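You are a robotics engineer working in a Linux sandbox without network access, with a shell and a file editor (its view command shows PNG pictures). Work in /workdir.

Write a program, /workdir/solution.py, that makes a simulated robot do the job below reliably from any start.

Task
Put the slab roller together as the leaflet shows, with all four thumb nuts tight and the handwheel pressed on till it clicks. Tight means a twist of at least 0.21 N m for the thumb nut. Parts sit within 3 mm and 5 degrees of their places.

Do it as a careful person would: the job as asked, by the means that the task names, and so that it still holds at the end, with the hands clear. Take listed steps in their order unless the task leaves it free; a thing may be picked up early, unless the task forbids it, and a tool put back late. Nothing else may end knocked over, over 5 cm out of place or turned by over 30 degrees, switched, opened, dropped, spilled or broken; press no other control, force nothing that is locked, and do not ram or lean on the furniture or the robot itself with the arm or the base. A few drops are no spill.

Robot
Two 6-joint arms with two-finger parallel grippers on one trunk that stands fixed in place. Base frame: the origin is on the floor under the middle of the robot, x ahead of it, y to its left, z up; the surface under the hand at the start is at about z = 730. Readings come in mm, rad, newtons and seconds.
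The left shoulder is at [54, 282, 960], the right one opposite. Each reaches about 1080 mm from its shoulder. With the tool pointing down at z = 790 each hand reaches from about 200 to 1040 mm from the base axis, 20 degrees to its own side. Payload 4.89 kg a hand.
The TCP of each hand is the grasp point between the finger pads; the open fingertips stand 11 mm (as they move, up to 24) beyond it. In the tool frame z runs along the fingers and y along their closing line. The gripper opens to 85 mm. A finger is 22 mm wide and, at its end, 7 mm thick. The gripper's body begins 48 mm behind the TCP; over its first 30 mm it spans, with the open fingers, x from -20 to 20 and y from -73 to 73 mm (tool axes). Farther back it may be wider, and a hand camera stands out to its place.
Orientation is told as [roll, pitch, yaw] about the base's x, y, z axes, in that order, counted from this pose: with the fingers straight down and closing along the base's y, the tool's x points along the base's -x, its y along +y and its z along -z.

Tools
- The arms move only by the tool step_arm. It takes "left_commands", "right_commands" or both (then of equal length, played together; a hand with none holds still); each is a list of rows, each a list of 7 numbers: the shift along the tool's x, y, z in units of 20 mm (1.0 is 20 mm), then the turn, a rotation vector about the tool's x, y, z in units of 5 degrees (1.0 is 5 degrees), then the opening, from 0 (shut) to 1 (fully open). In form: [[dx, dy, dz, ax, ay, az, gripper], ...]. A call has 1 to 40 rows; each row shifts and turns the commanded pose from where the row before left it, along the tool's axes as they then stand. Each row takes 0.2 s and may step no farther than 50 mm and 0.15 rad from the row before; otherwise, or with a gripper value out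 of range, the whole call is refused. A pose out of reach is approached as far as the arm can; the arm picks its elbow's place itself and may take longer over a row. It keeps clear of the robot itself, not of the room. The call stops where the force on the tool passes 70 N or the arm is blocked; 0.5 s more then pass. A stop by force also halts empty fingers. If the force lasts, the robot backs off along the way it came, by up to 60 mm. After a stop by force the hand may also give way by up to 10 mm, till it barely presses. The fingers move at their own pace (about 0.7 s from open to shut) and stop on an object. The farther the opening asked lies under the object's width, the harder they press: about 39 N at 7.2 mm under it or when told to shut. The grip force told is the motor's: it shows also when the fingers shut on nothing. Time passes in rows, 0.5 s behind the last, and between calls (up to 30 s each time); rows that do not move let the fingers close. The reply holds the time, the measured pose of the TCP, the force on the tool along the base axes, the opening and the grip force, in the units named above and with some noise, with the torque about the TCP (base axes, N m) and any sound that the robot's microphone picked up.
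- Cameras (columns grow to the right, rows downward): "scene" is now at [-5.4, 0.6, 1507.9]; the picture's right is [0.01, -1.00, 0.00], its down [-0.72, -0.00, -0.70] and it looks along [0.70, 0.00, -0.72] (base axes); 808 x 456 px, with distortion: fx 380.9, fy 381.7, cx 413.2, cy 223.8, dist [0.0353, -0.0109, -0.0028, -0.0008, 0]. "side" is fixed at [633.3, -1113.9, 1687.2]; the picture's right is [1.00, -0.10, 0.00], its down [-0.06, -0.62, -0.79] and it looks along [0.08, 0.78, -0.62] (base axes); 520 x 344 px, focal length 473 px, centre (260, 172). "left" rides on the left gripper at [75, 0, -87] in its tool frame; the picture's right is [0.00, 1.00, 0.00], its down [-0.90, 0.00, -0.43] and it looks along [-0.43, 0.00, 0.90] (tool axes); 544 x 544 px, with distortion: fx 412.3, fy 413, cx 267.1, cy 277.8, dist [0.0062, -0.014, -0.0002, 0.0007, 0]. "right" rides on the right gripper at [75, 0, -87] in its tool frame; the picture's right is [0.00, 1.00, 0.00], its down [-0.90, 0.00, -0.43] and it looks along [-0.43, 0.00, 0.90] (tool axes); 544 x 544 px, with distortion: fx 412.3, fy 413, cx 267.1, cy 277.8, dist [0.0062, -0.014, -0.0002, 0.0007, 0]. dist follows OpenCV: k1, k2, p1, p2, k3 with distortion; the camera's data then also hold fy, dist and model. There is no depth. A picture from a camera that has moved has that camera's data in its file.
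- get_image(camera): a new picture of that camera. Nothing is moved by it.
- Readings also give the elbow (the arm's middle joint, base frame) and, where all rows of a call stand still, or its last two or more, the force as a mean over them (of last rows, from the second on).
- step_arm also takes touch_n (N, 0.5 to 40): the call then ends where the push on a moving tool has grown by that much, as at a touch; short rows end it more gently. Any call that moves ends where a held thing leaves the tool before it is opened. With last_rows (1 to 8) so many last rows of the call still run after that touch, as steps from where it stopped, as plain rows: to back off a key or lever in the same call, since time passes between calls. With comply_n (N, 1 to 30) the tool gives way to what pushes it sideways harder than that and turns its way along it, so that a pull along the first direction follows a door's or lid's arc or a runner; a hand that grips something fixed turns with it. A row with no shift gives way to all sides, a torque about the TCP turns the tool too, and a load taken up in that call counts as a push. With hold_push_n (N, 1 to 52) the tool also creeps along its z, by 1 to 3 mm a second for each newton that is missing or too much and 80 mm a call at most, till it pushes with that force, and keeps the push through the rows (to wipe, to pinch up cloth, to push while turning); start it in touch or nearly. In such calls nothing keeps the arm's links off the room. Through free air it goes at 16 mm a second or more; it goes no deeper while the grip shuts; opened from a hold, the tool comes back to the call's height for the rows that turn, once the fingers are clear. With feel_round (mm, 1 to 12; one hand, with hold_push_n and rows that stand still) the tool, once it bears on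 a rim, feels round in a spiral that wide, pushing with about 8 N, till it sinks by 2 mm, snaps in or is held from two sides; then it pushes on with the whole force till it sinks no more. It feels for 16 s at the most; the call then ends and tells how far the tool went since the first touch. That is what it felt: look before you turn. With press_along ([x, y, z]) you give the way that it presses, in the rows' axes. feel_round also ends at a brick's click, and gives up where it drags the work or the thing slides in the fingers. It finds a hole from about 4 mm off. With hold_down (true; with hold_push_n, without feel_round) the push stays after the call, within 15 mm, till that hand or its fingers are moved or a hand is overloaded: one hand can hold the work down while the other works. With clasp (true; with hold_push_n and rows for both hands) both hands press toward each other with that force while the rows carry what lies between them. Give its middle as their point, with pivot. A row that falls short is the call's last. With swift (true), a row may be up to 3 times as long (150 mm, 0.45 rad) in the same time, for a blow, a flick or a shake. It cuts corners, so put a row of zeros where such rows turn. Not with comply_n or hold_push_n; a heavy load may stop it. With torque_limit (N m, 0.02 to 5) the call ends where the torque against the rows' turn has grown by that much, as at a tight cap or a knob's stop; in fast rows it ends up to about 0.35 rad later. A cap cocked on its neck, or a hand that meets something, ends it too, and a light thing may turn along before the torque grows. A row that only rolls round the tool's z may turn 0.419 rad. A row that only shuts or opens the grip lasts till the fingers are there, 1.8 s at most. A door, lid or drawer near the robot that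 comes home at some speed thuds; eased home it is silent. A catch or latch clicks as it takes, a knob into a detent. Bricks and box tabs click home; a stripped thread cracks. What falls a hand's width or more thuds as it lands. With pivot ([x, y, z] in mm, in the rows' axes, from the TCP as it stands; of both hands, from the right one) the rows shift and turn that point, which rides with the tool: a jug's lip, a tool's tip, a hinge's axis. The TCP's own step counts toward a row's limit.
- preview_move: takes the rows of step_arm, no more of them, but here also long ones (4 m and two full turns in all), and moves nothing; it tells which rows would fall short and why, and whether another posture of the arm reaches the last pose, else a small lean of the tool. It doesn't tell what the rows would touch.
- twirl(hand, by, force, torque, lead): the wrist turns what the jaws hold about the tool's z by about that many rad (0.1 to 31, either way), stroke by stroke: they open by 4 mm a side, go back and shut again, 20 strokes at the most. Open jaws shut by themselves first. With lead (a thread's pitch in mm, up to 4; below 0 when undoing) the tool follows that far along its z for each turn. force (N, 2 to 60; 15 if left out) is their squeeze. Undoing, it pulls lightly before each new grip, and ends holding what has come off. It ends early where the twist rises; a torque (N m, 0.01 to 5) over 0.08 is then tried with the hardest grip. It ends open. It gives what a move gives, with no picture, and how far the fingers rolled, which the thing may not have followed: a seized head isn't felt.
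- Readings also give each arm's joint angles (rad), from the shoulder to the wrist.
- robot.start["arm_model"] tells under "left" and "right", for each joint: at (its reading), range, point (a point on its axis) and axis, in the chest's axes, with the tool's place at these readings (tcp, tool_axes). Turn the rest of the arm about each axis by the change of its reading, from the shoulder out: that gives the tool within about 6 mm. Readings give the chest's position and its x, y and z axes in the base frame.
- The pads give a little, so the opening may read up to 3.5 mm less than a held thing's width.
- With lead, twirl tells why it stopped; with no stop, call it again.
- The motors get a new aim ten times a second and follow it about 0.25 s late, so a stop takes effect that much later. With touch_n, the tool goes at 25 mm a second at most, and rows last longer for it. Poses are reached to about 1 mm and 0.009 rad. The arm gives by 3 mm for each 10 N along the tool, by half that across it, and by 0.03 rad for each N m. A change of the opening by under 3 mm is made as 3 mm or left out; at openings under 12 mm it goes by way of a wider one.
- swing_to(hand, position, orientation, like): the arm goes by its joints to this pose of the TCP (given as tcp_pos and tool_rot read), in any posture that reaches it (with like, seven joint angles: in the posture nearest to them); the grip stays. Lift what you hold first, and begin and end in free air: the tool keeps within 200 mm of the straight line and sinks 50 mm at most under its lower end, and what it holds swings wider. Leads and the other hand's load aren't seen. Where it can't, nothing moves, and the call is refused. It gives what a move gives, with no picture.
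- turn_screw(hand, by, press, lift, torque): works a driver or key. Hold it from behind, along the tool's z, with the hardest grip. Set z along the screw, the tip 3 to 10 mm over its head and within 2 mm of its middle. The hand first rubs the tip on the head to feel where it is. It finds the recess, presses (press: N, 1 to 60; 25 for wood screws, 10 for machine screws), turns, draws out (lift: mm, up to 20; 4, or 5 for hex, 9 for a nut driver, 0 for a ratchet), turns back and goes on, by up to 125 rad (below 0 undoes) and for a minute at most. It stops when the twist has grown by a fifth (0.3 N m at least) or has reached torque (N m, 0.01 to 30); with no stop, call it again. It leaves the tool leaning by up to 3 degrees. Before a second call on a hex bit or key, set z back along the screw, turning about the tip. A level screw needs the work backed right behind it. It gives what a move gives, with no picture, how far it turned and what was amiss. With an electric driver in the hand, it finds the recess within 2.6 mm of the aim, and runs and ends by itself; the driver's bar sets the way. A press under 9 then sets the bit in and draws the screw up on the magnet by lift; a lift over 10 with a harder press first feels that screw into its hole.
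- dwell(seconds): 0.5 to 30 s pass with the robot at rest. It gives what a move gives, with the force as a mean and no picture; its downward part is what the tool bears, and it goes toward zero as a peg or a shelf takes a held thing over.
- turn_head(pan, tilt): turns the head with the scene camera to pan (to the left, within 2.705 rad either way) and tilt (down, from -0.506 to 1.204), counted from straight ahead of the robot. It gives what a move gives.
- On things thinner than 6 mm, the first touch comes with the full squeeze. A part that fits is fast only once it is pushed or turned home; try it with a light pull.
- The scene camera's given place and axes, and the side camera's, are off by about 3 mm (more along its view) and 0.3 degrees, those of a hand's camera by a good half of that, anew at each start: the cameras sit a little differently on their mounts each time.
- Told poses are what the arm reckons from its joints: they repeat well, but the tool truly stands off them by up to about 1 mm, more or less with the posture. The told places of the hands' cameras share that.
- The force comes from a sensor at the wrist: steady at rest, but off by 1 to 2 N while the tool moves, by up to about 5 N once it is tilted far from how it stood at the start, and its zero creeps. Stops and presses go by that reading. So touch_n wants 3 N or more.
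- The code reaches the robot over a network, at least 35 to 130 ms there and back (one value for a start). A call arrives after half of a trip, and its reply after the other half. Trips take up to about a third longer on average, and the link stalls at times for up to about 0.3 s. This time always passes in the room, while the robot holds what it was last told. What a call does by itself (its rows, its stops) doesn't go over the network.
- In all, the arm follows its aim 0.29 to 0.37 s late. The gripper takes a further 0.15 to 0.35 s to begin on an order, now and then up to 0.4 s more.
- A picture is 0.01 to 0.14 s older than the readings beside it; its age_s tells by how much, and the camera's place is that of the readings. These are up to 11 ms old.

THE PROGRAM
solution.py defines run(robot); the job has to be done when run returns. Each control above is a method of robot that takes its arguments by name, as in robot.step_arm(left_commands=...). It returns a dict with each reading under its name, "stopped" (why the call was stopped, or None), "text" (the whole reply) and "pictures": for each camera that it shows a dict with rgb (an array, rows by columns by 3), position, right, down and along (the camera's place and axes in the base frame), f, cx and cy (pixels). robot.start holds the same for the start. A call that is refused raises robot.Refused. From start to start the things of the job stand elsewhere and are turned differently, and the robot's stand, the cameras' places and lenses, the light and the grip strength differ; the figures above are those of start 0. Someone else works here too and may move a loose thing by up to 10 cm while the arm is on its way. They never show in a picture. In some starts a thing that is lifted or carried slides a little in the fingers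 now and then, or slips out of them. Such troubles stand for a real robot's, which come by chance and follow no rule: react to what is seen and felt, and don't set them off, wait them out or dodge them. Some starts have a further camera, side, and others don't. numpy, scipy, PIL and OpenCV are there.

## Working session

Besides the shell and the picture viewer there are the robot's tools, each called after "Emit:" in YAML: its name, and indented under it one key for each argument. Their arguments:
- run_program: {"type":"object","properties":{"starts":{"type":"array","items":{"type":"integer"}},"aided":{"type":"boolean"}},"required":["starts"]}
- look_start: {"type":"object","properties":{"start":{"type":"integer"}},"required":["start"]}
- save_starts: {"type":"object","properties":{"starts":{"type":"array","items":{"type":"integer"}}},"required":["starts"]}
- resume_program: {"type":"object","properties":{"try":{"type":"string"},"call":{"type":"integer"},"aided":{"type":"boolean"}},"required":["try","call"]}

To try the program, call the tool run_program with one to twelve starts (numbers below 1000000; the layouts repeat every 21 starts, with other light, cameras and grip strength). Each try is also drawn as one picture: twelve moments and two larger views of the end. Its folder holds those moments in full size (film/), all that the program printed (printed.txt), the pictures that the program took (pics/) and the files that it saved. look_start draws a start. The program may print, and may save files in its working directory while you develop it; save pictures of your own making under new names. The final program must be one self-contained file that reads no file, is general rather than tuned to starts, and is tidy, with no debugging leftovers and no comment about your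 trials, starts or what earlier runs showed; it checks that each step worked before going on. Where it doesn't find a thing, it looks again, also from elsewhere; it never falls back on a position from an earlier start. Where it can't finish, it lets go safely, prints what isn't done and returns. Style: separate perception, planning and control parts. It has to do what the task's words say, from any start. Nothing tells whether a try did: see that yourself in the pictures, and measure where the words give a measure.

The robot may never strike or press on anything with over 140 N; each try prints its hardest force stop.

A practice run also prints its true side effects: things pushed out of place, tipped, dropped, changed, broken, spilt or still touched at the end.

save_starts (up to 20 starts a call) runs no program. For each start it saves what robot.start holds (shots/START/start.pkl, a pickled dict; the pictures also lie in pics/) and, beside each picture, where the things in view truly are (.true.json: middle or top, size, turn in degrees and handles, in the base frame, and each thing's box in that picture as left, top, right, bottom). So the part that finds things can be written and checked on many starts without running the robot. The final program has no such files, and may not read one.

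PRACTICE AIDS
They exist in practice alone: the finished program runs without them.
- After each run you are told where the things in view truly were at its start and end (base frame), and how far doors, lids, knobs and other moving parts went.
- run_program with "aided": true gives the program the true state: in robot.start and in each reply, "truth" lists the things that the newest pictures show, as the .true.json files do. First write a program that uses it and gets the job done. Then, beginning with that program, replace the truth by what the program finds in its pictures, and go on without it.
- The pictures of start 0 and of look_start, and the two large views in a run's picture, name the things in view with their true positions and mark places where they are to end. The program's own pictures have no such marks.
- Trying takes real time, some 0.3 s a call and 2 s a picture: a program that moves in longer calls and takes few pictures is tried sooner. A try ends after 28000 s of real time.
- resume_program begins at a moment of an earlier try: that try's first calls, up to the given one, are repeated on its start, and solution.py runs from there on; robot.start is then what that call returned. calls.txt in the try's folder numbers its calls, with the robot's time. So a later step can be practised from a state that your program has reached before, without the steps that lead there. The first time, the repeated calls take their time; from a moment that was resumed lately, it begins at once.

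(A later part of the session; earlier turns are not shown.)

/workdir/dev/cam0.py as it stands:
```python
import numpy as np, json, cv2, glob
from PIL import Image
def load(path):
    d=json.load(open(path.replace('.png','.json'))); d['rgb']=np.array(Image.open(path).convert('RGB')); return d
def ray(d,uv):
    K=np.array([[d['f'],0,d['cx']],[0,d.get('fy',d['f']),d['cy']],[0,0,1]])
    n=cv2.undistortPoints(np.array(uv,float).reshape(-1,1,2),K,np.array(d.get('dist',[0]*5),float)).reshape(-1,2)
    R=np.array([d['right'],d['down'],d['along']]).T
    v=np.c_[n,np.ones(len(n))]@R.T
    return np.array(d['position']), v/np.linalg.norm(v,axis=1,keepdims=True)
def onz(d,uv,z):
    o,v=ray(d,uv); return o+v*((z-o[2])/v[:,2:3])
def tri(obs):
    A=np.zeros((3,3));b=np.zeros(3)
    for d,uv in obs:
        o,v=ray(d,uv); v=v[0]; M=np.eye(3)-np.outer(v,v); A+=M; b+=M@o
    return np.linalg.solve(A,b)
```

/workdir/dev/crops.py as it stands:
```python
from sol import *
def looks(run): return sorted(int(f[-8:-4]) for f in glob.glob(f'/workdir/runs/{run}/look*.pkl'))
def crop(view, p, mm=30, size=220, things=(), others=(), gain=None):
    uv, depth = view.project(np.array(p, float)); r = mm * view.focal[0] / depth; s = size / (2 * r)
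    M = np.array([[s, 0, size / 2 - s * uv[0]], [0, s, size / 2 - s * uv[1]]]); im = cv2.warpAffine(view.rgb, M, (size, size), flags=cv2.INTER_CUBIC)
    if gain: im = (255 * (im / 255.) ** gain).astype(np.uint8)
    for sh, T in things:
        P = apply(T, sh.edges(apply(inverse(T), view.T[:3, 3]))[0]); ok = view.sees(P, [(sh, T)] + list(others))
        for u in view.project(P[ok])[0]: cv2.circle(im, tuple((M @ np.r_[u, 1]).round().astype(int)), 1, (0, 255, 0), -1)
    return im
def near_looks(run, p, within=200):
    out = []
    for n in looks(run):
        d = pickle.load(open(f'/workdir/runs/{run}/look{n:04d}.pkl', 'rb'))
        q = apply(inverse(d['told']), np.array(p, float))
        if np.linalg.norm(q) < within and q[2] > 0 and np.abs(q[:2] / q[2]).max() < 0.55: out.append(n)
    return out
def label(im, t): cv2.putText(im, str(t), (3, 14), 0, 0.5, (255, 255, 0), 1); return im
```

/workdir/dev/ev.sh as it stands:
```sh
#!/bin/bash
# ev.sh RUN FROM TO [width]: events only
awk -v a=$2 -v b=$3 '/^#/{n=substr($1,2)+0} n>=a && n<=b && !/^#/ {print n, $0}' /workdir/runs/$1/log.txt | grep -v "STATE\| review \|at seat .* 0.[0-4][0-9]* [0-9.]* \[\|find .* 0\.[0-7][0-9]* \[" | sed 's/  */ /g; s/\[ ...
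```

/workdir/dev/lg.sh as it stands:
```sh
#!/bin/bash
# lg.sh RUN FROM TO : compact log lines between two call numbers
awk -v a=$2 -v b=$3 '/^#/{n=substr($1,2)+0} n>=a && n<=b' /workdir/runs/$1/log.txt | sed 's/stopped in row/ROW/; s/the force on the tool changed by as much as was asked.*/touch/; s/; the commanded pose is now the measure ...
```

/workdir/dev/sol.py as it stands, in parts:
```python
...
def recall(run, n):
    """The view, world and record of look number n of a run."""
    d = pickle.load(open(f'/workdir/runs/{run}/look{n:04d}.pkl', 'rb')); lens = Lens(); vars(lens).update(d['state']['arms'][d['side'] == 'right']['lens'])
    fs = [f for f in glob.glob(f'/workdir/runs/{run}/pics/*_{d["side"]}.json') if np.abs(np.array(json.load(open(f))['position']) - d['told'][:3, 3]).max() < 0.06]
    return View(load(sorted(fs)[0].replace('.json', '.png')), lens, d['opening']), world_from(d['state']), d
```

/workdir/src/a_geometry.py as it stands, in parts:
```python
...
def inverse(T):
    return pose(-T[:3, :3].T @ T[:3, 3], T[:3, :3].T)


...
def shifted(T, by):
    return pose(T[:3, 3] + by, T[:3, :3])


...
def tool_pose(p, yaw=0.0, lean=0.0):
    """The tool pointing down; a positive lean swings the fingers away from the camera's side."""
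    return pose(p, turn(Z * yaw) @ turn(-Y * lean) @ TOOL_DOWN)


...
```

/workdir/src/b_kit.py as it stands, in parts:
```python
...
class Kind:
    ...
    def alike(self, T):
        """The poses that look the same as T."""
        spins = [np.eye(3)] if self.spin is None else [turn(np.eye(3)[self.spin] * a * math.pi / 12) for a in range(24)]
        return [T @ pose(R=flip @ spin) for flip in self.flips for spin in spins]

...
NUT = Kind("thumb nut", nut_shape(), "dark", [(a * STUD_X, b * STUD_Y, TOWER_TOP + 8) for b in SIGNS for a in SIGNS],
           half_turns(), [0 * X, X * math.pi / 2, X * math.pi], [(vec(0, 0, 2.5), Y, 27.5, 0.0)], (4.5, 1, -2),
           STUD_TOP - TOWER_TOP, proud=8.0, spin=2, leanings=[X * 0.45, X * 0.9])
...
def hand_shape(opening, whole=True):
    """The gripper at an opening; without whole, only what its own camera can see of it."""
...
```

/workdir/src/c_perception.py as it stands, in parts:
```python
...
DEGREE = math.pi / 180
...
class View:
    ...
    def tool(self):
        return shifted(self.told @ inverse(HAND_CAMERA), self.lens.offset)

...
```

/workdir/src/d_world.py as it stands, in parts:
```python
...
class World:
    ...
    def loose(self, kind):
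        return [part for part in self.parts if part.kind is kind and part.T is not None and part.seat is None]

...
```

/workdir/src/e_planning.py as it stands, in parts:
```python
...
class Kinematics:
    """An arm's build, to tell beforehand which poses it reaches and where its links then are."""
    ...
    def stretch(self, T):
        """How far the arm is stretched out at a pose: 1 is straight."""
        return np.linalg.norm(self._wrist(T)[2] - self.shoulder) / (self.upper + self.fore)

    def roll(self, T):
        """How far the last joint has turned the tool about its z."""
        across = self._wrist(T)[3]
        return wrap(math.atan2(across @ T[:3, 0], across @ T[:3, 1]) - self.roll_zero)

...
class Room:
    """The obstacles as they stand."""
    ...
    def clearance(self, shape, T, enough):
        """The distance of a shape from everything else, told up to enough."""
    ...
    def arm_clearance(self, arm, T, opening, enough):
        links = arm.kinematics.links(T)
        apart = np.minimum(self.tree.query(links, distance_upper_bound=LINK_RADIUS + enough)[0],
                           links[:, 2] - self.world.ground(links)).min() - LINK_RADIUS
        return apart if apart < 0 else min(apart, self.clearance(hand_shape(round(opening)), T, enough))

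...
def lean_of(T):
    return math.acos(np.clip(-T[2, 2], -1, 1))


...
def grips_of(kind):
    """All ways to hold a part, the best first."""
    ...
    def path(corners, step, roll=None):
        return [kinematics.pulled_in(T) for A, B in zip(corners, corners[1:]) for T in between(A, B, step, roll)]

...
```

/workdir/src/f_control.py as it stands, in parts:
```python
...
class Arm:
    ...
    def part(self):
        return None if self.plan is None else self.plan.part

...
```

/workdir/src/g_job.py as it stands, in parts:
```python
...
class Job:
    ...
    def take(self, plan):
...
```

View /tmp/m.png

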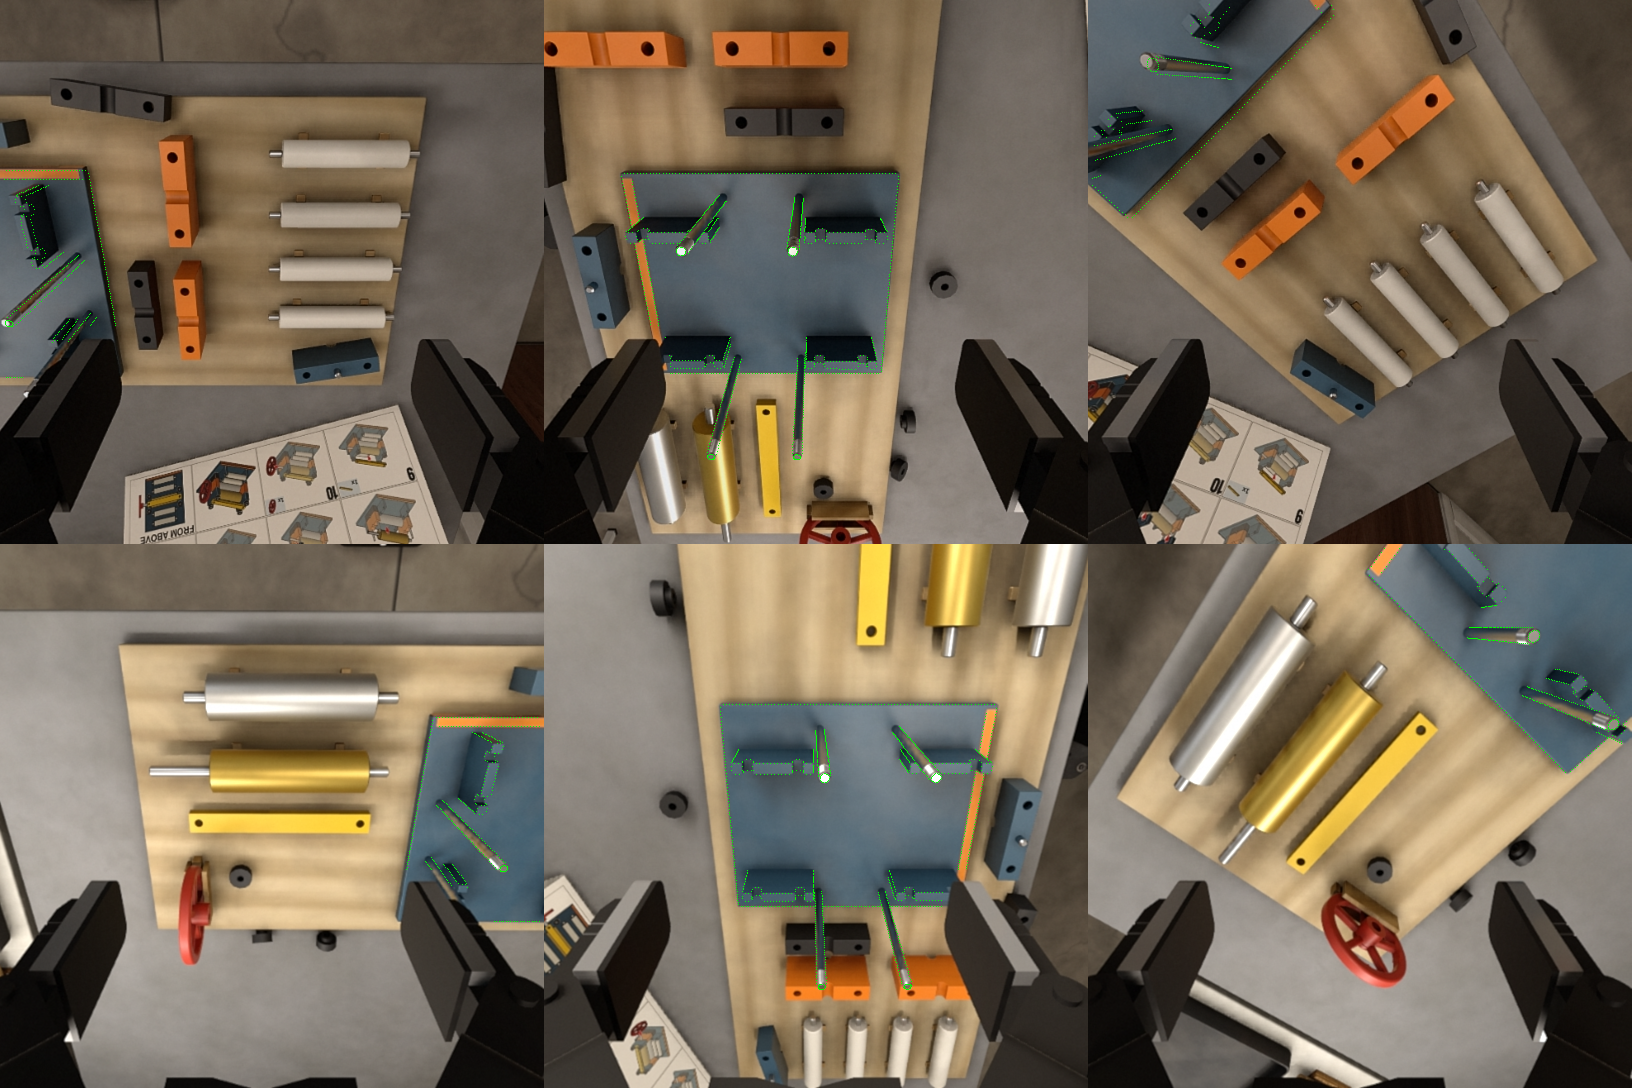

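```bash
cd /workdir; dev/lg.sh 012_start12 70 80 170; dev/ev.sh 012_start11 290 345; dev/lg.sh 012_start11 300 322 150 | grep -B3 -A1 refused; dev/ev.sh 012_start0 255 290 | grep -v "at seat\|base"; dev/lg.sh 012_start0 276 284 150
```

```text
#70 166.3 l [823.4 170.6 863. ] e[-0.4 -0.3 -0.1] r[0. 0. 0.1] F[1.1 0.9 0.4] o36.3/36 
#71 167.3 l [823.3 171.1 863.1] e[-0.5 0.2 0. ] r[0. 0. 0.2] F[0.9 1.3 1.1] o36.0/36 
#72 169.4 l [823.8 187.9 832.9] e[-0.2 -0.4 0.2] r[0. 0. 0.2] F[1.1 0.5 0.3] o36.0/36 {'touch_n': 6} 
#73 171.0 l [823.8 187.9 833. ] e[-0.1 -0.2 0.3] r[0. 0. 0.1] F[1.3 0.4 0.3] o21.9/0 
#74 172.6 l [824.4 188.2 857.8] e[0.5 0.1 -0. ] r[0. 0. 0.1] F[0.7 1. -1.7] o21.9/0 
#75 176.7 l [639.7 -122.1 1019.3] e[-1.3 0.7 -1. ] r[0.2 0.3 -0.2] F[-1.8 -1.2 -2.2] o21.9/0 
#76 185.9 l [640.4 -121.7 820.2] e[-0.6 1.1 24.9] r[-0.6 -0.2 -0.2] F[-2. -1.5 -2.6] o21.9/0 {'touch_n': 9} ROW 5 (left hand): touch
 TROUBLE a move was stopped (ROW 5 (left hand): touch
#77 190.2 l [822.9 188.7 1021.5] e[-0.7 0.3 1.3] r[-0.1 0.1 -0.2] F[0.8 1.1 -1.4] o21.9/0 
#78 197.7 l [824.7 188.8 853. ] e[1.1 0.4 0.3] r[-0.1 -0.1 -0.2] F[1.8 1.3 -0.5] o21.9/0 {'touch_n': 9} 
#79 199.4 l [824.7 188. 833.7] e[0.7 -0.5 1.9] r[-0.1 -0.1 -0.1] F[0.9 1.1 3.1] o21.9/0 {'touch_n': 4} 
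#80 200.8 l [824.5 188. 831.6] e[0.3 -0.3 -0.8] r[-0. -0. -0.1] F[0.9 1.4 0.3] o36.3/36 
292 left 17.3 aside [0.24 0.76 17.34]
293 left 16.8 aside [0.04 0.66 16.84]
294 left 8.2 aside [0.74 -0.04 8.24]
297 base 0.93 [-0. -0.4 0.47 -0. -0. -0.01]
297 at seat nut 8.0 0.96 0.9 [0.33 0.09 8.65 0.35 -0.66 0. ]
306 TROUBLE a move was refused: row 1 steps farther than a row can; nothing moved
318 base 0.86 [0.18 0.63 0.38 0. -0. -0.04]
318 at seat nut 0.0 0.93 0.89 [-0.54 -0.1 0.62 0.2 0.45 0. ]
318 TROUBLE no hand can take the nut
323 base 0.87 [0.14 -0.31 0.22 0. -0. 0.08]
323 TROUBLE no hand can take the nut
327 base 0.84 [0.18 -0.12 0.08 0. -0. 0.05]
327 PLAN nut REST right c6.4 g0.0 w27.5 take 4.2 l15 o6 put 1.3 l15 s2.5 from [929. -6. 738.]
330 close look nut 1.44 [-0.64 -0.4 0.59 0.05 -0.02 -0. ]
330 TROUBLE the nut cannot be taken that way
330 TROUBLE no hand can take the nut
335 base 0.86 [-0.01 -0.17 0.13 0. -0. -0.03]
335 TROUBLE no hand can take the nut
339 base 0.85 [0.02 0.01 0.15 0. -0. 0.03]
339 PLAN nut REST right c6.7 g0.0 w27.5 take 4.2 l15 o6 put 1.5 l15 s2.5 from [929. -6. 738.]
342 close look nut 1.37 [-0.34 -0.59 0.47 0.02 -0.01 -0. ]
342 TROUBLE the nut cannot be taken that way
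342 TROUBLE no hand can take the nut
#304 898.0 r [722.6 104. 913. ] F[0. -0.1 -0.4] o41.6/42 {'twirl': 20.769} 
#305 898.8 r [722.6 104. 913.1] e[0. 0. 0.1] r[0. 0. 0.] F[0.1 0.5 -0.5] o41.6/40 
#306 900.3 r [723.1 102. 913. ] e[0.3 -2.3 0.7] r[0.3 -0.2 48.5] F[0. 0.4 0. ] o41.6/40 
 TROUBLE a move was refused: row 1 steps farther than a row can; nothing moved
#308 903.2 r [722.9 101.4 963.1] e[-0.2 -0.6 0.1] r[-0. 0. -0.] F[-0.5 0.4 -0.6] o41.6/40 {'touch_n': 9} 
255 close look nut 0.71 [0.64 0.68 0. -0.35 0.16 0.4 ]
255 TROUBLE the nut is not where it was
260 find nut 0.67 1.36 [165.6 55.59 -13.92]
260 PLAN nut REST right c10.1 g1.0 w27.5 take 4.0 l30 o9 put 3.8 l40 s0 from [924. 19. 742.]
264 close look nut 1.3 [-1.12 0.12 0.36 -0.54 0.2 0.86]
266 close look nut 1.32 [-1.26 -0.07 0.54 -0.54 0.27 0.88]
276 PLAN nut seat left c1.8 g0.0 w27.5 take 0.6 l20 o14 put 0.1 l0 s0 from [810. 156. 753.]
280 close look nut 1.58 [-3.35 0.24 -1.9 0.8 -17.17 -0.28]
286 TROUBLE the fingers missed the nut
#276 815.8 r [749.8 156. 827.1] e[0.2 0.1 0.1] r[-0.3 0.1 -0.2] F[-0.6 1. -0.7] o36.0/36 
STATE 276
PLAN thumb nut seat left c1.8 g0.0 w27.5 take 0.6 l20 o14 put 0.1 l0 s0 from [810. 156. 753.] real 1270 cpu 84
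#277 821.4 r [380.5 -537.9 1081.5] e[0.5 2.1 1.5] r[-0.2 0. -0.1] F[-0.3 0.7 -0.7] o36.0/36 
#278 825.2 l [839.2 155.9 836.9] e[-0.8 -0.5 -1. ] r[0.3 0.1 -0.2] F[-0.5 0.2 0.1] o85.1/85 
#279 827.3 l [839.4 156.4 836.8] e[-0.4 0.2 -0.8] r[0.1 0.1 -0.1] F[-0.5 -0.4 -0.8] o41.6/42 
#280 look left bias [-0.34 0.03 -0.07]
 close look thumb nut 1.58 [-3.35 0.24 -1.9 0.8 -17.17 -0.28]
#281 829.0 l [808.6 154.9 807.5] e[-0.1 -0.8 -0.7] r[-0.1 0.2 0.2] F[0. -0.1 -0.1] o41.6/42 
#282 829.9 l [808.8 156. 807.6] e[0.1 0.3 -0.6] r[-0.1 0.1 0.2] F[-0.2 -0.3 -0.1] o41.6/42 
#283 831.9 l [807. 155.8 773.4] e[-0.1 -0.2 -0.3] r[-0.1 0. 0.1] F[0.1 -0.2 0.2] o41.6/42 {'touch_n': 6} 
#284 833.4 l [807. 155.8 773.4] e[-0.1 -0.1 -0.2] r[-0.1 0. 0.1] F[0.1 -0.3 0.3] o0.0/0 
```

```bash
cd /workdir/dev; cat >> sol.py <<'E'
class FakeArm:
    def __init__(s,start,side):
        s.side=side; s.kinematics=Kinematics(start,side); s.parked=False; s.tcp=tool_pose((380,540 if side=='left' else -540,1080))
def arms_from(d): return [FakeArm(d['state']['start'],k) for k in ('left','right')]
def show(P,W):
    if P is None: return 'None'
    g=P.grip; return f'{P.part.kind.name[:9]:9} {"seat" if P.seat is not None else "REST"} {P.arm.side[0]} c{P.cost:.1f} g{g.cost:.1f} take {P.take.cost:.1f} l{lean_of(P.take.tool)/DEGREE:.0f} o{P.take.opening-g.width:.0f} put {P.put.cost:.1f} l{lean_of(P.put.tool)/DEGREE:.0f} s{P.put.short} from {(P.part.T[:3,3]-W.base[:3,3]).round()} to {((P.put.tool@inverse(g.G))[:3,3]-W.base[:3,3]).round()}'
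E
cat > /tmp/a.py <<'E'
import sys; sys.path.insert(0,'/workdir/dev')
from crops import *
v,W,d=recall('012_start11',342); arms=arms_from(d); p=W.loose(NUT)[0]; print(len(W.loose(NUT)),p.T,W.board, W.base[:3,3], W.site[:3,3])
room=Room(W,p); arm=arms[1]; k=arm.kinematics; rows=[]
for g in grips_of(NUT):
    for T in np.array(NUT.alike(p.T))@g.G:
        if T[2,2]<-0.5 and k.stretch(T)<1.0 and abs(k.roll(T))<k.roll_limit:
            rows.append((min(room.arm_clearance(arm,T,27.5,7),room.clearance(hand_shape(34),T,7)),g.cost,lean_of(T)/DEGREE,k.stretch(T),k.stretch(shifted(T,Z*25)),*T[:3,2],*T[:3,1]))
rows=np.array(sorted(rows,reverse=True)[:14]); np.set_printoptions(precision=3); print(rows)
E
python /tmp/a.py
```

```text
1 [[  0.99  -0.11   0.   929.11]
 [  0.11   0.99  -0.    -6.14]
 [ -0.     0.     1.   737.71]
 [  0.     0.     0.     1.  ]] [[-204.   -427.21]
 [ 153.94  451.59]] [759.43  12.39 755.7 ] [759.2   12.76 755.7 ]
[[ 1.555  1.    14.771  0.969  0.97   0.253  0.03  -0.967 -0.113  0.994  0.001]
 [ 1.555  1.    14.771  0.969  0.97   0.253  0.03  -0.967  0.113 -0.994 -0.001]
 [ 1.555  0.5   14.771  0.97   0.971  0.253  0.03  -0.967 -0.113  0.994  0.001]
 [ 1.555  0.5   14.771  0.97   0.971  0.253  0.03  -0.967  0.113 -0.994 -0.001]
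 [ 1.555  0.    14.771  0.971  0.972  0.253  0.03  -0.967 -0.113  0.994  0.001]
 [ 1.555  0.    14.771  0.971  0.972  0.253  0.03  -0.967  0.113 -0.994 -0.001]
 [ 0.862  1.    14.769  0.979  0.98   0.252 -0.038 -0.967  0.148  0.989 -0.   ]
 [ 0.862  1.    14.769  0.979  0.98   0.252 -0.038 -0.967 -0.148 -0.989  0.   ]
 [ 0.862  0.5   14.769  0.98   0.981  0.252 -0.038 -0.967  0.148  0.989 -0.   ]
 [ 0.862  0.5   14.769  0.98   0.981  0.252 -0.038 -0.967 -0.148 -0.989  0.   ]
 [ 0.862  0.    14.769  0.98   0.981  0.252 -0.038 -0.967  0.148  0.989 -0.   ]
 [ 0.862  0.    14.769  0.98   0.981  0.252 -0.038 -0.967 -0.148 -0.989  0.   ]
 [-2.298  1.    14.789  0.964  0.965  0.237  0.095 -0.967 -0.367  0.93   0.002]
 [-2.303  1.    14.782  0.994  0.995  0.233 -0.103 -0.967  0.399  0.917 -0.001]]
```

```bash
cd /workdir; ls; wc -l src/*; cat src/a_geometry.py src/b_kit.py
```

```text
build.py
dev
pics
runs
shots
solution.py
src
start0
   232 src/a_geometry.py
   255 src/b_kit.py
   472 src/c_perception.py
   217 src/d_world.py
   402 src/e_planning.py
   114 src/f_control.py
   356 src/g_job.py
  2048 total
import collections
import functools
import itertools
import math

import cv2
import numpy as np
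from scipy.spatial import cKDTree
from scipy.spatial.transform import Rotation

# =====================================================================================
# Geometry.  Lengths are in mm, angles in rad; a pose is a 4 x 4 matrix.
# =====================================================================================

X, Y, Z = np.eye(3)
TOOL_DOWN = np.diag([-1.0, 1.0, -1.0])


def vec(*values):
    return np.array(values, float)


def unit(v):
    return v / max(np.linalg.norm(v), 1e-9)


def turn(rotvec):
    return cv2.Rodrigues(np.array(rotvec, float))[0]


def turn_of(R):
    return Rotation.from_matrix(R).as_rotvec()


def pose(p=(0, 0, 0), R=None):
    T = np.eye(4)
    T[:3, 3] = p
    if R is not None:
        T[:3, :3] = R
    return T


def inverse(T):
    return pose(-T[:3, :3].T @ T[:3, 3], T[:3, :3].T)


def apply(T, points):
    return np.asarray(points, float) @ T[:3, :3].T + T[:3, 3]


def shifted(T, by):
    return pose(T[:3, 3] + by, T[:3, :3])


def turned(T, rotvec, about=None):
    """T turned about a point (its own origin if none is given), by a vector in the outer frame."""
    about = T[:3, 3] if about is None else about
    R = turn(rotvec)
    return pose(about + R @ (T[:3, 3] - about), R @ T[:3, :3])


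def swing(a, b):
    """The least rotation vector that takes direction a to direction b."""
    axis = np.cross(unit(a), unit(b))
    angle = math.atan2(np.linalg.norm(axis), unit(a) @ unit(b))
    if np.linalg.norm(axis) < 1e-9:
        axis = np.cross(a, X if abs(unit(a)[0]) < 0.9 else Y)
    return unit(axis) * angle


def gap(A, B):
    """Distance and angle between two poses."""
    return np.linalg.norm(A[:3, 3] - B[:3, 3]), np.linalg.norm(turn_of(A[:3, :3].T @ B[:3, :3]))


def wrap(angle, period=2 * math.pi):
    return (angle + period / 2) % period - period / 2


def heading(v):
    return math.atan2(v[1], v[0])


def levelled(T):
    return pose(T[:3, 3], turn(Z * heading(T[:3, 0])))


def tool_pose(p, yaw=0.0, lean=0.0):
    """The tool pointing down; a positive lean swings the fingers away from the camera's side."""
    return pose(p, turn(Z * yaw) @ turn(-Y * lean) @ TOOL_DOWN)


class Shape:
    """A thing as boxes and rods (which hide and block) and as edges (which show in pictures)."""

    SPACING = 3.0

    def __init__(self):
        self.boxes, self.rods, self.outlined = [], [], []
        self.points, self.tangents = np.zeros((0, 3)), np.zeros((0, 3))

    def _add(self, points, tangents):
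        self.points = np.vstack([self.points, points])
        self.tangents = np.vstack([self.tangents, np.broadcast_to(tangents, points.shape)])

    def line(self, a, b):
        a, b = vec(*a), vec(*b)
        length = np.linalg.norm(b - a)
        n = max(1, int(length / self.SPACING - 0.6))
        self._add(a + np.outer(np.arange(1, n + 1) / (n + 1), b - a), (b - a) / length)

    def ring(self, centre, axis, radius, start=0.0, end=2 * math.pi):
        n = max(4, int((end - start) * max(3.3, radius / self.SPACING) + 0.3))
        a = start + (end - start) * (np.arange(n) + 0.5) / n
        u, v = np.eye(3)[(axis + 1) % 3], np.eye(3)[(axis + 2) % 3]
        self._add(vec(*centre) + radius * (np.outer(np.cos(a), u) + np.outer(np.sin(a), v)),
                  np.outer(-np.sin(a), u) + np.outer(np.cos(a), v))

    def box(self, lo, hi, edges=True):
        lo, hi = np.minimum(vec(*lo), vec(*hi)), np.maximum(vec(*lo), vec(*hi))
        self.boxes.append((lo, hi))
        if edges:
            for axis, ends in itertools.product(range(3), itertools.product((lo, hi), repeat=2)):
                a = lo.copy()
                for other, end in zip(((axis + 1) % 3, (axis + 2) % 3), ends):
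                    a[other] = end[other]
                b = a.copy()
                b[axis] = hi[axis]
                self.line(a, b)

    def rod(self, start, axis, length, radius, sides=True, ends=(0, 1)):
        rod = (vec(*start), axis, length, radius)
        self.rods.append(rod)
        if sides:
            self.outlined.append(rod)
        for end in ends:
            self.ring(rod[0] + np.eye(3)[axis] * length * end, axis, radius)

    def edges(self, eye):
        """Points on the edges and their directions, with the rods' outlines as seen from eye."""
        points, tangents = [self.points], [self.tangents]
        for start, axis, length, radius in self.outlined:
            along = np.eye(3)[axis]
            out = eye - start - along * (eye - start)[axis]
            distance = np.linalg.norm(out)
            if distance > radius * 1.05:
                n = max(1, int(length / self.SPACING - 0.6))
                line = start + np.outer(np.arange(1, n + 1) / (n + 1) * length, along)
                c = radius / distance
                for side in (-1, 1):
                    points.append(line + c * (c * out + side * math.sqrt(1 - c * c) * np.cross(along, out)))
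                    tangents.append(np.tile(along, (n, 1)))
        return np.vstack(points), np.vstack(tangents)

    def spans(self):
        """The middles and the half sizes of the boxes, by axis."""
        lo, hi = np.array(self.boxes, np.float32).reshape(-1, 2, 3).transpose(1, 2, 0)[..., None]
        return (lo + hi) / 2, (hi - lo) / 2

    def bundles(self):
        """The rods along each axis: the axes (their own last), their middles, half lengths and radii."""
        bundles = []
        for axis in {rod[1] for rod in self.rods}:
            order = [axis - 2, axis - 1, axis]
            rows = np.array([[*(start + np.eye(3)[axis] * length / 2)[order], length / 2, radius]
                             for start, along, length, radius in self.rods if along == axis], np.float32).T[..., None]
            bundles.append((order, rows[:3], rows[3], rows[4]))
        return bundles

    def corners(self):
        return np.vstack(self.hulls() or [self.points])

    def bounds(self):
        return self.corners.min(0), self.corners.max(0)

    def hides(self, eye, points, grow=-0.3):
        """Which points lie behind or within the shape, seen from eye (all in the shape's frame)."""
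        ray, q = (eye - points).T.astype(np.float32)[:, None], points.T.astype(np.float32)[:, None]
        ray = np.where(np.abs(ray) < 1e-6, np.float32(1e-6), ray)
        middles, halves = self.spans
        passing, within = (middles - q) / ray, (halves + grow) / np.abs(ray)
        crossings = [((passing - within).max(0), (passing + within).min(0))]
        for order, middles, halves, radii in self.bundles:
            p, d = q[order] - middles, ray[order]
            passing, within = -p[2] / d[2], (halves + grow) / np.abs(d[2])
            dd = d[0] ** 2 + d[1] ** 2
            nearest = -(p[0] * d[0] + p[1] * d[1]) / dd
            root = ((radii + grow) ** 2 - (p[0] * d[1] - p[1] * d[0]) ** 2 / dd) / dd
            half = np.sqrt(np.maximum(root, 0))
            crossings.append((np.maximum(passing - within, nearest - half), np.minimum(passing + within, nearest + half)))
        return np.vstack([np.maximum(enter, 0) < np.minimum(leave, 1) for enter, leave in crossings]).any(0)

    def distance(self, points):
        """Distance of points from the shape, below zero within it."""
        q = points.T.astype(np.float32)[:, None]
        outside = [np.abs(q - self.spans[0]) - self.spans[1]]
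        for order, middles, halves, radii in self.bundles:
            p = q[order] - middles
            outside.append(np.array([np.hypot(p[0], p[1]) - radii, np.abs(p[2]) - halves]))
        return np.vstack([np.sqrt((np.maximum(d, 0) ** 2).sum(0)) + np.minimum(d.max(0), 0) for d in outside]).min(0)

    def hulls(self):
        """For each box and rod, points whose convex hull it is."""
        hulls = [np.array(list(itertools.product(*zip(lo, hi)))) for lo, hi in self.boxes]
        a = np.linspace(0, 2 * math.pi, 12, endpoint=False)
        for start, axis, length, radius in self.rods:
            u, v = np.eye(3)[(axis + 1) % 3], np.eye(3)[(axis + 2) % 3]
            circle = start + 1.03 * radius * (np.outer(np.cos(a), u) + np.outer(np.sin(a), v))
            hulls.append(np.vstack([circle, circle + np.eye(3)[axis] * length]))
        return hulls

    @functools.lru_cache(None)
    def skin(self, spacing):
        """Points spread over the surfaces of the boxes and rods."""
        points = []
        for lo, hi in self.boxes:
            axes = [np.linspace(a, b, max(2, math.ceil((b - a) / spacing) + 1)) for a, b in zip(lo, hi)]
            grid = np.stack(np.meshgrid(*axes), -1).reshape(-1, 3)
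            points.append(grid[(np.isclose(grid, lo) | np.isclose(grid, hi)).any(1)])
        for start, axis, length, radius in self.rods:
            a = np.linspace(0, 2 * math.pi, max(6, math.ceil(2 * math.pi * radius / spacing)), endpoint=False)
            u, v = np.eye(3)[(axis + 1) % 3], np.eye(3)[(axis + 2) % 3]
            circle = start + radius * (np.outer(np.cos(a), u) + np.outer(np.sin(a), v))
            for s in np.linspace(0, length, max(2, math.ceil(length / spacing) + 1)):
                points.append(circle + np.eye(3)[axis] * s)
        return np.vstack(points)


# =====================================================================================
# The kit.  The base's frame has its origin in the middle of the plate's top, x away from
# the orange strip and y to the left.  In its seat each part's axes lie along the base's.
# =====================================================================================

PLATE_X, PLATE_Y, PLATE_THICK = 128.7, 114.7, 14.0
STUD_X, STUD_Y, STUD_TOP, STUD_RADIUS = 36.0, 92.0, 139.0, 4.0
HOLE_RADIUS, GROOVE, PIN = 4.7, 6.5, 11.0
LOWER_HIGH, GAP_HIGH, CAP_HIGH = 32.0, 51.0, 39.7
TOWER_TOP = LOWER_HIGH + GAP_HIGH + CAP_HIGH
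NOTCH_X, NOTCH_FLOOR = (56.0, 100.0), 36.0
SHAFT_END, THREAD_PITCH = 144.0, 1.25
WHEEL_RADIUS, HUB_RADIUS, HUB_FACE = 54.6, 12.8, 18.1
BOARD_THICK = 12.0
LEAFLET_WIDE, LEAFLET_HIGH, LEAFLET_LEAN = 420.0, 305.0, math.radians(31)
NOMINAL_TABLE = 730.0
SIGNS = (-1, 1)


def base_shape():
    s = Shape()
    s.box((-PLATE_X, -PLATE_Y, -PLATE_THICK), (PLATE_X, PLATE_Y, 0), edges=False)
    s.line((9 - PLATE_X, -110, 0), (9 - PLATE_X, 110, 0))
    steps = [42.0] + [x + side * 4.7 for x in NOTCH_X for side in SIGNS] + [114.0]
    heights = [46.0, NOTCH_FLOOR, 46.0, NOTCH_FLOOR, 46.0]
    for a in SIGNS:
        s.line((a * PLATE_X, -PLATE_Y, 0), (a * PLATE_X, PLATE_Y, 0))
        s.line((-PLATE_X, a * PLATE_Y, 0), (PLATE_X, a * PLATE_Y, 0))
        for b in SIGNS:
            s.rod((a * STUD_X, b * STUD_Y, 0), 2, STUD_TOP - 1, STUD_RADIUS, ends=())
            s.ring((a * STUD_X, b * STUD_Y, STUD_TOP), 2, STUD_RADIUS - 1)
            inner, outer = b * 63.1, b * 72.9
            for x0, x1, z in zip(steps, steps[1:], heights):
                s.box((a * x0, inner, 0), (a * x1, outer, z), edges=False)
                for y in (inner, outer):
                    s.line((a * x0, y, z), (a * x1, y, z))
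            for x in steps:
                s.line((a * x, inner, heights[0]), (a * x, outer, heights[0]))
                for y in (inner, outer):
                    s.line((a * x, y, 0 if x in (steps[0], steps[-1]) else NOTCH_FLOOR), (a * x, y, heights[0]))
    return s


def block_shape(high, grooved, pin=False):
    """A bearing block; grooved tells the faces with a groove (1 the top, -1 the underside)."""
    s, h = Shape(), high / 2
    s.box((-50, -11, -h), (50, 11, h), edges=False)
    for a, face in itertools.product(SIGNS, SIGNS):
        stop = GROOVE if face in grooved else 0.0
        s.ring((a * STUD_X, 0, face * h), 2, HOLE_RADIUS)
        s.line((a * 50, -11, face * h), (a * 50, 11, face * h))
        s.line((a * 50, face * 11, -h), (a * 50, face * 11, h))
        for b in SIGNS:
            s.line((a * 50, b * 11, face * h), (a * stop, b * 11, face * h))
        if face in grooved:
            s.line((a * stop, -11, face * h), (a * stop, 11, face * h))
            s.ring((0, a * 11, face * h), 1, GROOVE - 0.1, face * math.pi / 2, (face + 2) * math.pi / 2)
    if pin:
        s.rod((0, 0, h), 2, PIN - 1, 4.0, ends=())
    return s


def roller_shape(radius, half, shaft, left, right):
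    s = Shape()
    s.rod((0, -half, 0), 1, 2 * half, radius)
    s.rod((0, half, 0), 1, left - half, shaft, ends=(1,))
    s.rod((0, -right, 0), 1, right - half, shaft, ends=(0,))
    return s


def guard_shape():
    s = Shape()
    s.box((-12, -103, -6), (12, 103, 6))
    for a, face in itertools.product(SIGNS, SIGNS):
        s.ring((0, a * STUD_Y, face * 6), 2, HOLE_RADIUS)
    return s


def nut_shape():
    s = Shape()
    s.rod((0, 0, -3), 2, 11, 13.7)
    s.rod((0, 0, -8), 2, 5, 7.8, ends=(0,))
    for face in SIGNS:
        s.ring((0, 0, face * 8), 2, 4.2)
    return s


def wheel_shape():
    s = Shape()
    for a in np.linspace(0, 2 * math.pi, 40, endpoint=False):
        s.rod((49.7 * math.cos(a), -5.5, 49.7 * math.sin(a)), 1, 11, 4.6, sides=False, ends=())
    for side in SIGNS:
        s.ring((0, side * 5.8, 0), 1, WHEEL_RADIUS - 1)
        s.ring((0, side * 5.5, 0), 1, 44.8)
    s.outlined += [(vec(0, y, 0), 1, 2.0, WHEEL_RADIUS) for y in np.linspace(-4, 2, 9)]
    s.outlined += [(vec(0, y, 0), 1, 2.0, HUB_RADIUS) for y in np.linspace(7, 14, 6)]
    s.rod((0, -6, 0), 1, HUB_FACE + 6, HUB_RADIUS, sides=False, ends=(1,))
    s.ring((0, HUB_FACE, 0), 1, 6.3)
    return s


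def slab(lo, hi):
    s = Shape()
    s.box(lo, hi)
    return s


def half_turns(*axes):
    return [np.eye(3)] + [turn(axis * math.pi) for axis in axes]


def chocks(x, y):
    s = Shape()
    for a, b in itertools.product(SIGNS, SIGNS):
        s.box((a * (x - 7), b * y - 5, 0), (a * x, b * y + 5, 5))
    return s


class Kind:
    """A kind of part.

    flips are the turns that leave it as it was, and spin is the axis it is round about, if any.
    rests are the ways it can lie on a flat top: the usual one, then those ever farther from it.
    A pinch is a point between two faces, the direction across them, their distance and a cost;
    bites tell how far the fingertips may reach past that point.  From entry mm before its seat
    on, the part may touch the machine, and it slides on freely until proud mm are left.  drops are
    the heights from which it finds its seat by itself.  stand is what holds it on the board at first.
    """

    def __init__(self, name, shape, colour, seats, flips, rests, pinches, bites, entry, proud=0.0, drops=(0,),
                 spin=None, leanings=(), stand=None):
        self.name, self.shape, self.colour, self.spin, self.stand = name, shape, colour, spin, stand
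        self.seats, self.entry, self.proud, self.drops = [pose(seat) for seat in seats], entry, proud, drops
        self.flips, self.pinches, self.bites = flips, pinches, bites
        self.rests, self.leanings = [turn(rest) for rest in rests], [turn(rest) for rest in leanings]
        self.skin = shape.skin(4.0)
        self.reach = np.linalg.norm(self.skin, axis=1).max()

    def alike(self, T):
        """The poses that look the same as T."""
        spins = [np.eye(3)] if self.spin is None else [turn(np.eye(3)[self.spin] * a * math.pi / 12) for a in range(24)]
        return [T @ pose(R=flip @ spin) for flip in self.flips for spin in spins]

    def height(self, R):
        """How far the middle stands over the lowest point."""
        return -(self.skin @ R[2]).min()

    def rest_of(self, T):
        """Which of the rests a pose is, or None if it leans."""
        for index, rest in enumerate(self.rests):
            for flip in self.flips:
                up, wanted = (T[:3, :3] @ flip)[2], rest[2]
                if (up @ wanted > 0.985 if self.spin is None else abs(math.asin(np.clip(up[self.spin], -1, 1))
                                                                      - math.asin(wanted[self.spin])) < 0.17):
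                    return index
        return None

    def nearest(self, T, like):
        """Of the poses that look the same as T, the one that is turned least from like."""
        options = [T[:3, :3] @ flip for flip in self.flips]
        if self.spin is not None:
            options = [turn(swing(like[:3, self.spin], R[:, self.spin])) @ like[:3, :3] for R in options]
        return pose(T[:3, 3], max(options, key=lambda R: np.trace(like[:3, :3].T @ R)))


def block_kind(name, colour, high, below, grooved, drops, pin=False):
    flips = half_turns(X, Y, Z) if len(grooved) == 2 else half_turns(Z)
    rests = [0 * X, Y * math.pi / 2, X * math.pi / 2] + ([] if pin or len(grooved) == 2 else [X * math.pi])
    pinches = [(vec(x, 0, z), Y, 22.0, abs(x) / 20) for x in (0, -5, 5, -10, 10, -22, 22, -38, 38)
               for z in (high / 2 - 10, 10 - high / 2)]
    pinches += [(vec(x, y, 0), Z, high, 1.0) for x in (-22, 22, -38, 38) for y in (-2, 2)]
    return Kind(name, block_shape(high, grooved, pin), colour, [(0, b * STUD_Y, below + high / 2) for b in SIGNS],
                flips, rests, pinches, (10, 4), STUD_TOP - below, drops=drops)


def roller_kind(name, colour, radius, half, shaft, ends, seats, bites, stand, drops=(0,)):
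    return Kind(name, roller_shape(radius, half, shaft, *ends), colour, seats,
                half_turns(Z) if ends[0] == ends[1] else half_turns(), [0 * X],
                [(vec(0, y, 0), X, 2 * radius, abs(y) / 15) for y in (0, -15, 15, -32, 32)], bites, radius + 6,
                drops=drops, spin=1, stand=stand)


BASE_SHAPE = base_shape()
LEAFLET_SHAPE = slab((0, -LEAFLET_WIDE / 2, 0), (4, LEAFLET_WIDE / 2, LEAFLET_HIGH))
LOWER = block_kind("lower bearing block", "dark", LOWER_HIGH, 0.0, (1,), (12, 17, 22, 27, 32))
GAP = block_kind("gap block", "orange", GAP_HIGH, LOWER_HIGH, (1, -1), (0, 6, 12))
CAP = block_kind("bearing cap", "blue", CAP_HIGH, LOWER_HIGH + GAP_HIGH, (-1,), (0,), pin=True)
PLAIN = roller_kind("plain roller", "pale", 22.5, 79.1, 6.0, (103.2, 103.2), [(0, 0, LOWER_HIGH)], (14, 8),
                    chocks(22, 55))
DRIVEN = roller_kind("driven roller", "yellow", 22.5, 79.1, 6.0, (103.2, SHAFT_END), [(0, 0, LOWER_HIGH + GAP_HIGH)],
                     (14, 8), chocks(22, 55))
FEED = roller_kind("feed roller", "pale", 12.9, 60.0, 4.0, (73.8, 73.8),
                   [(a * x, 0, NOTCH_FLOOR + 4) for x in NOTCH_X for a in SIGNS], (7, 4.5), chocks(16, 40),
                   drops=(0, 7, 14, 20, 30))
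GUARD = Kind("guard bar", guard_shape(), "yellow", [(0, 0, TOWER_TOP + 6)], half_turns(X, Y, Z),
             [0 * X, Y * math.pi / 2],
             [(vec(0, y, 0), axis, wide, abs(y) / 20) for y in (0, -20, 20, -45, 45)
              for axis, wide in ((X, 24.0), (Z, 12.0))], (3, 0), PIN)
NUT = Kind("thumb nut", nut_shape(), "dark", [(a * STUD_X, b * STUD_Y, TOWER_TOP + 8) for b in SIGNS for a in SIGNS],
           half_turns(), [0 * X, X * math.pi / 2, X * math.pi], [(vec(0, 0, 2.5), Y, 27.5, 0.0)], (4.5, 1, -2),
           STUD_TOP - TOWER_TOP, proud=8.0, spin=2, leanings=[X * 0.45, X * 0.9])
WHEEL = Kind("handwheel", wheel_shape(), "red", [(0, -SHAFT_END - 1, LOWER_HIGH + GAP_HIGH)], half_turns(),
             [0 * X, X * math.pi / 2, -X * math.pi / 2], [(vec(0, 0, 49), Y, 12.0, 0.0)], (30, 18), 17.0,
             proud=0.5, spin=1, stand=slab((-43, -14, 0), (43, 14, 20)))
STEPS = [LOWER, PLAIN, GAP, DRIVEN, CAP, NUT, FEED, GUARD, WHEEL]


# ---- The hand, in the tool's frame ---------------------------------------------------

FULL_OPENING = 85.0
CAMERA_SLANT = math.radians(25.5)
HAND_CAMERA = pose((75, 0, -87.2), turn(-Y * CAMERA_SLANT) @ turn(Z * math.pi / 2))


def fingertip(opening):
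    """How far the fingertips stand beyond the TCP."""
    return math.sqrt(57.0 ** 2 - (opening / 2 - 5.5) ** 2) - 32.3


@functools.lru_cache(None)
def hand_shape(opening, whole=True):
    """The gripper at an opening; without whole, only what its own camera can see of it."""
    s, h, t = Shape(), opening / 2, fingertip(opening)
    knuckle = -66 - 26 * (opening / FULL_OPENING) ** 1.3
    for b in SIGNS:
        s.box((-11, b * h, t - 38), (11, b * (h + 7.5), t), edges=False)
        s.box((-9, b * (h + 7), t - 40), (9, b * (h + 14), t - 5), edges=False)
        s.box((-14, b * h, t - 54), (14, b * (h + 19), t - 37), edges=False)
        s.box((-14, b * h, t - 55), (14, b * (h + 34), t - 42), edges=False)
        for start, end, wide in (((h + 10, t - 50), (13, -80), 18.5), ((h + 27, t - 51), (62, knuckle + 4), 14.0)):
            for y, z in np.linspace(start, end, 5)[1:]:
                s.box((-wide, b * (y - 7), z - 6), (wide, b * (y + 7), z + 6), edges=False)
    s.box((-20, -26, -62), (20, 26, -47), edges=False)
    s.box((-20, -45, -101), (20, 45, -60), edges=False)
    if whole:
        s.box((-57, -18, -122), (-30, 18, -82), edges=False)
        s.box((64, -14, -116), (100, 14, -81), edges=False)
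        s.box((37, -6, -128), (70, 6, -102), edges=False)
        s.rod((0, 0, -290), 2, 190, 39.0, sides=False, ends=())
    return s


def pad_edges():
    """The edges of the wide open finger pads that the hand's own camera sees."""
    s = Shape()
    s.SPACING = 1.0
    for b in SIGNS:
        inner, outer = b * 42.55, b * 49.15
        s.line((11, outer, -25), (11, outer, 8))
        s.line((-11, inner, -25), (-11, inner, 8))
        s.line((8, inner, 11.15), (-8, inner, 11.15))
        s.line((8.7, inner + b, 11.15), (8.7, outer, 11.15))
    return s
```

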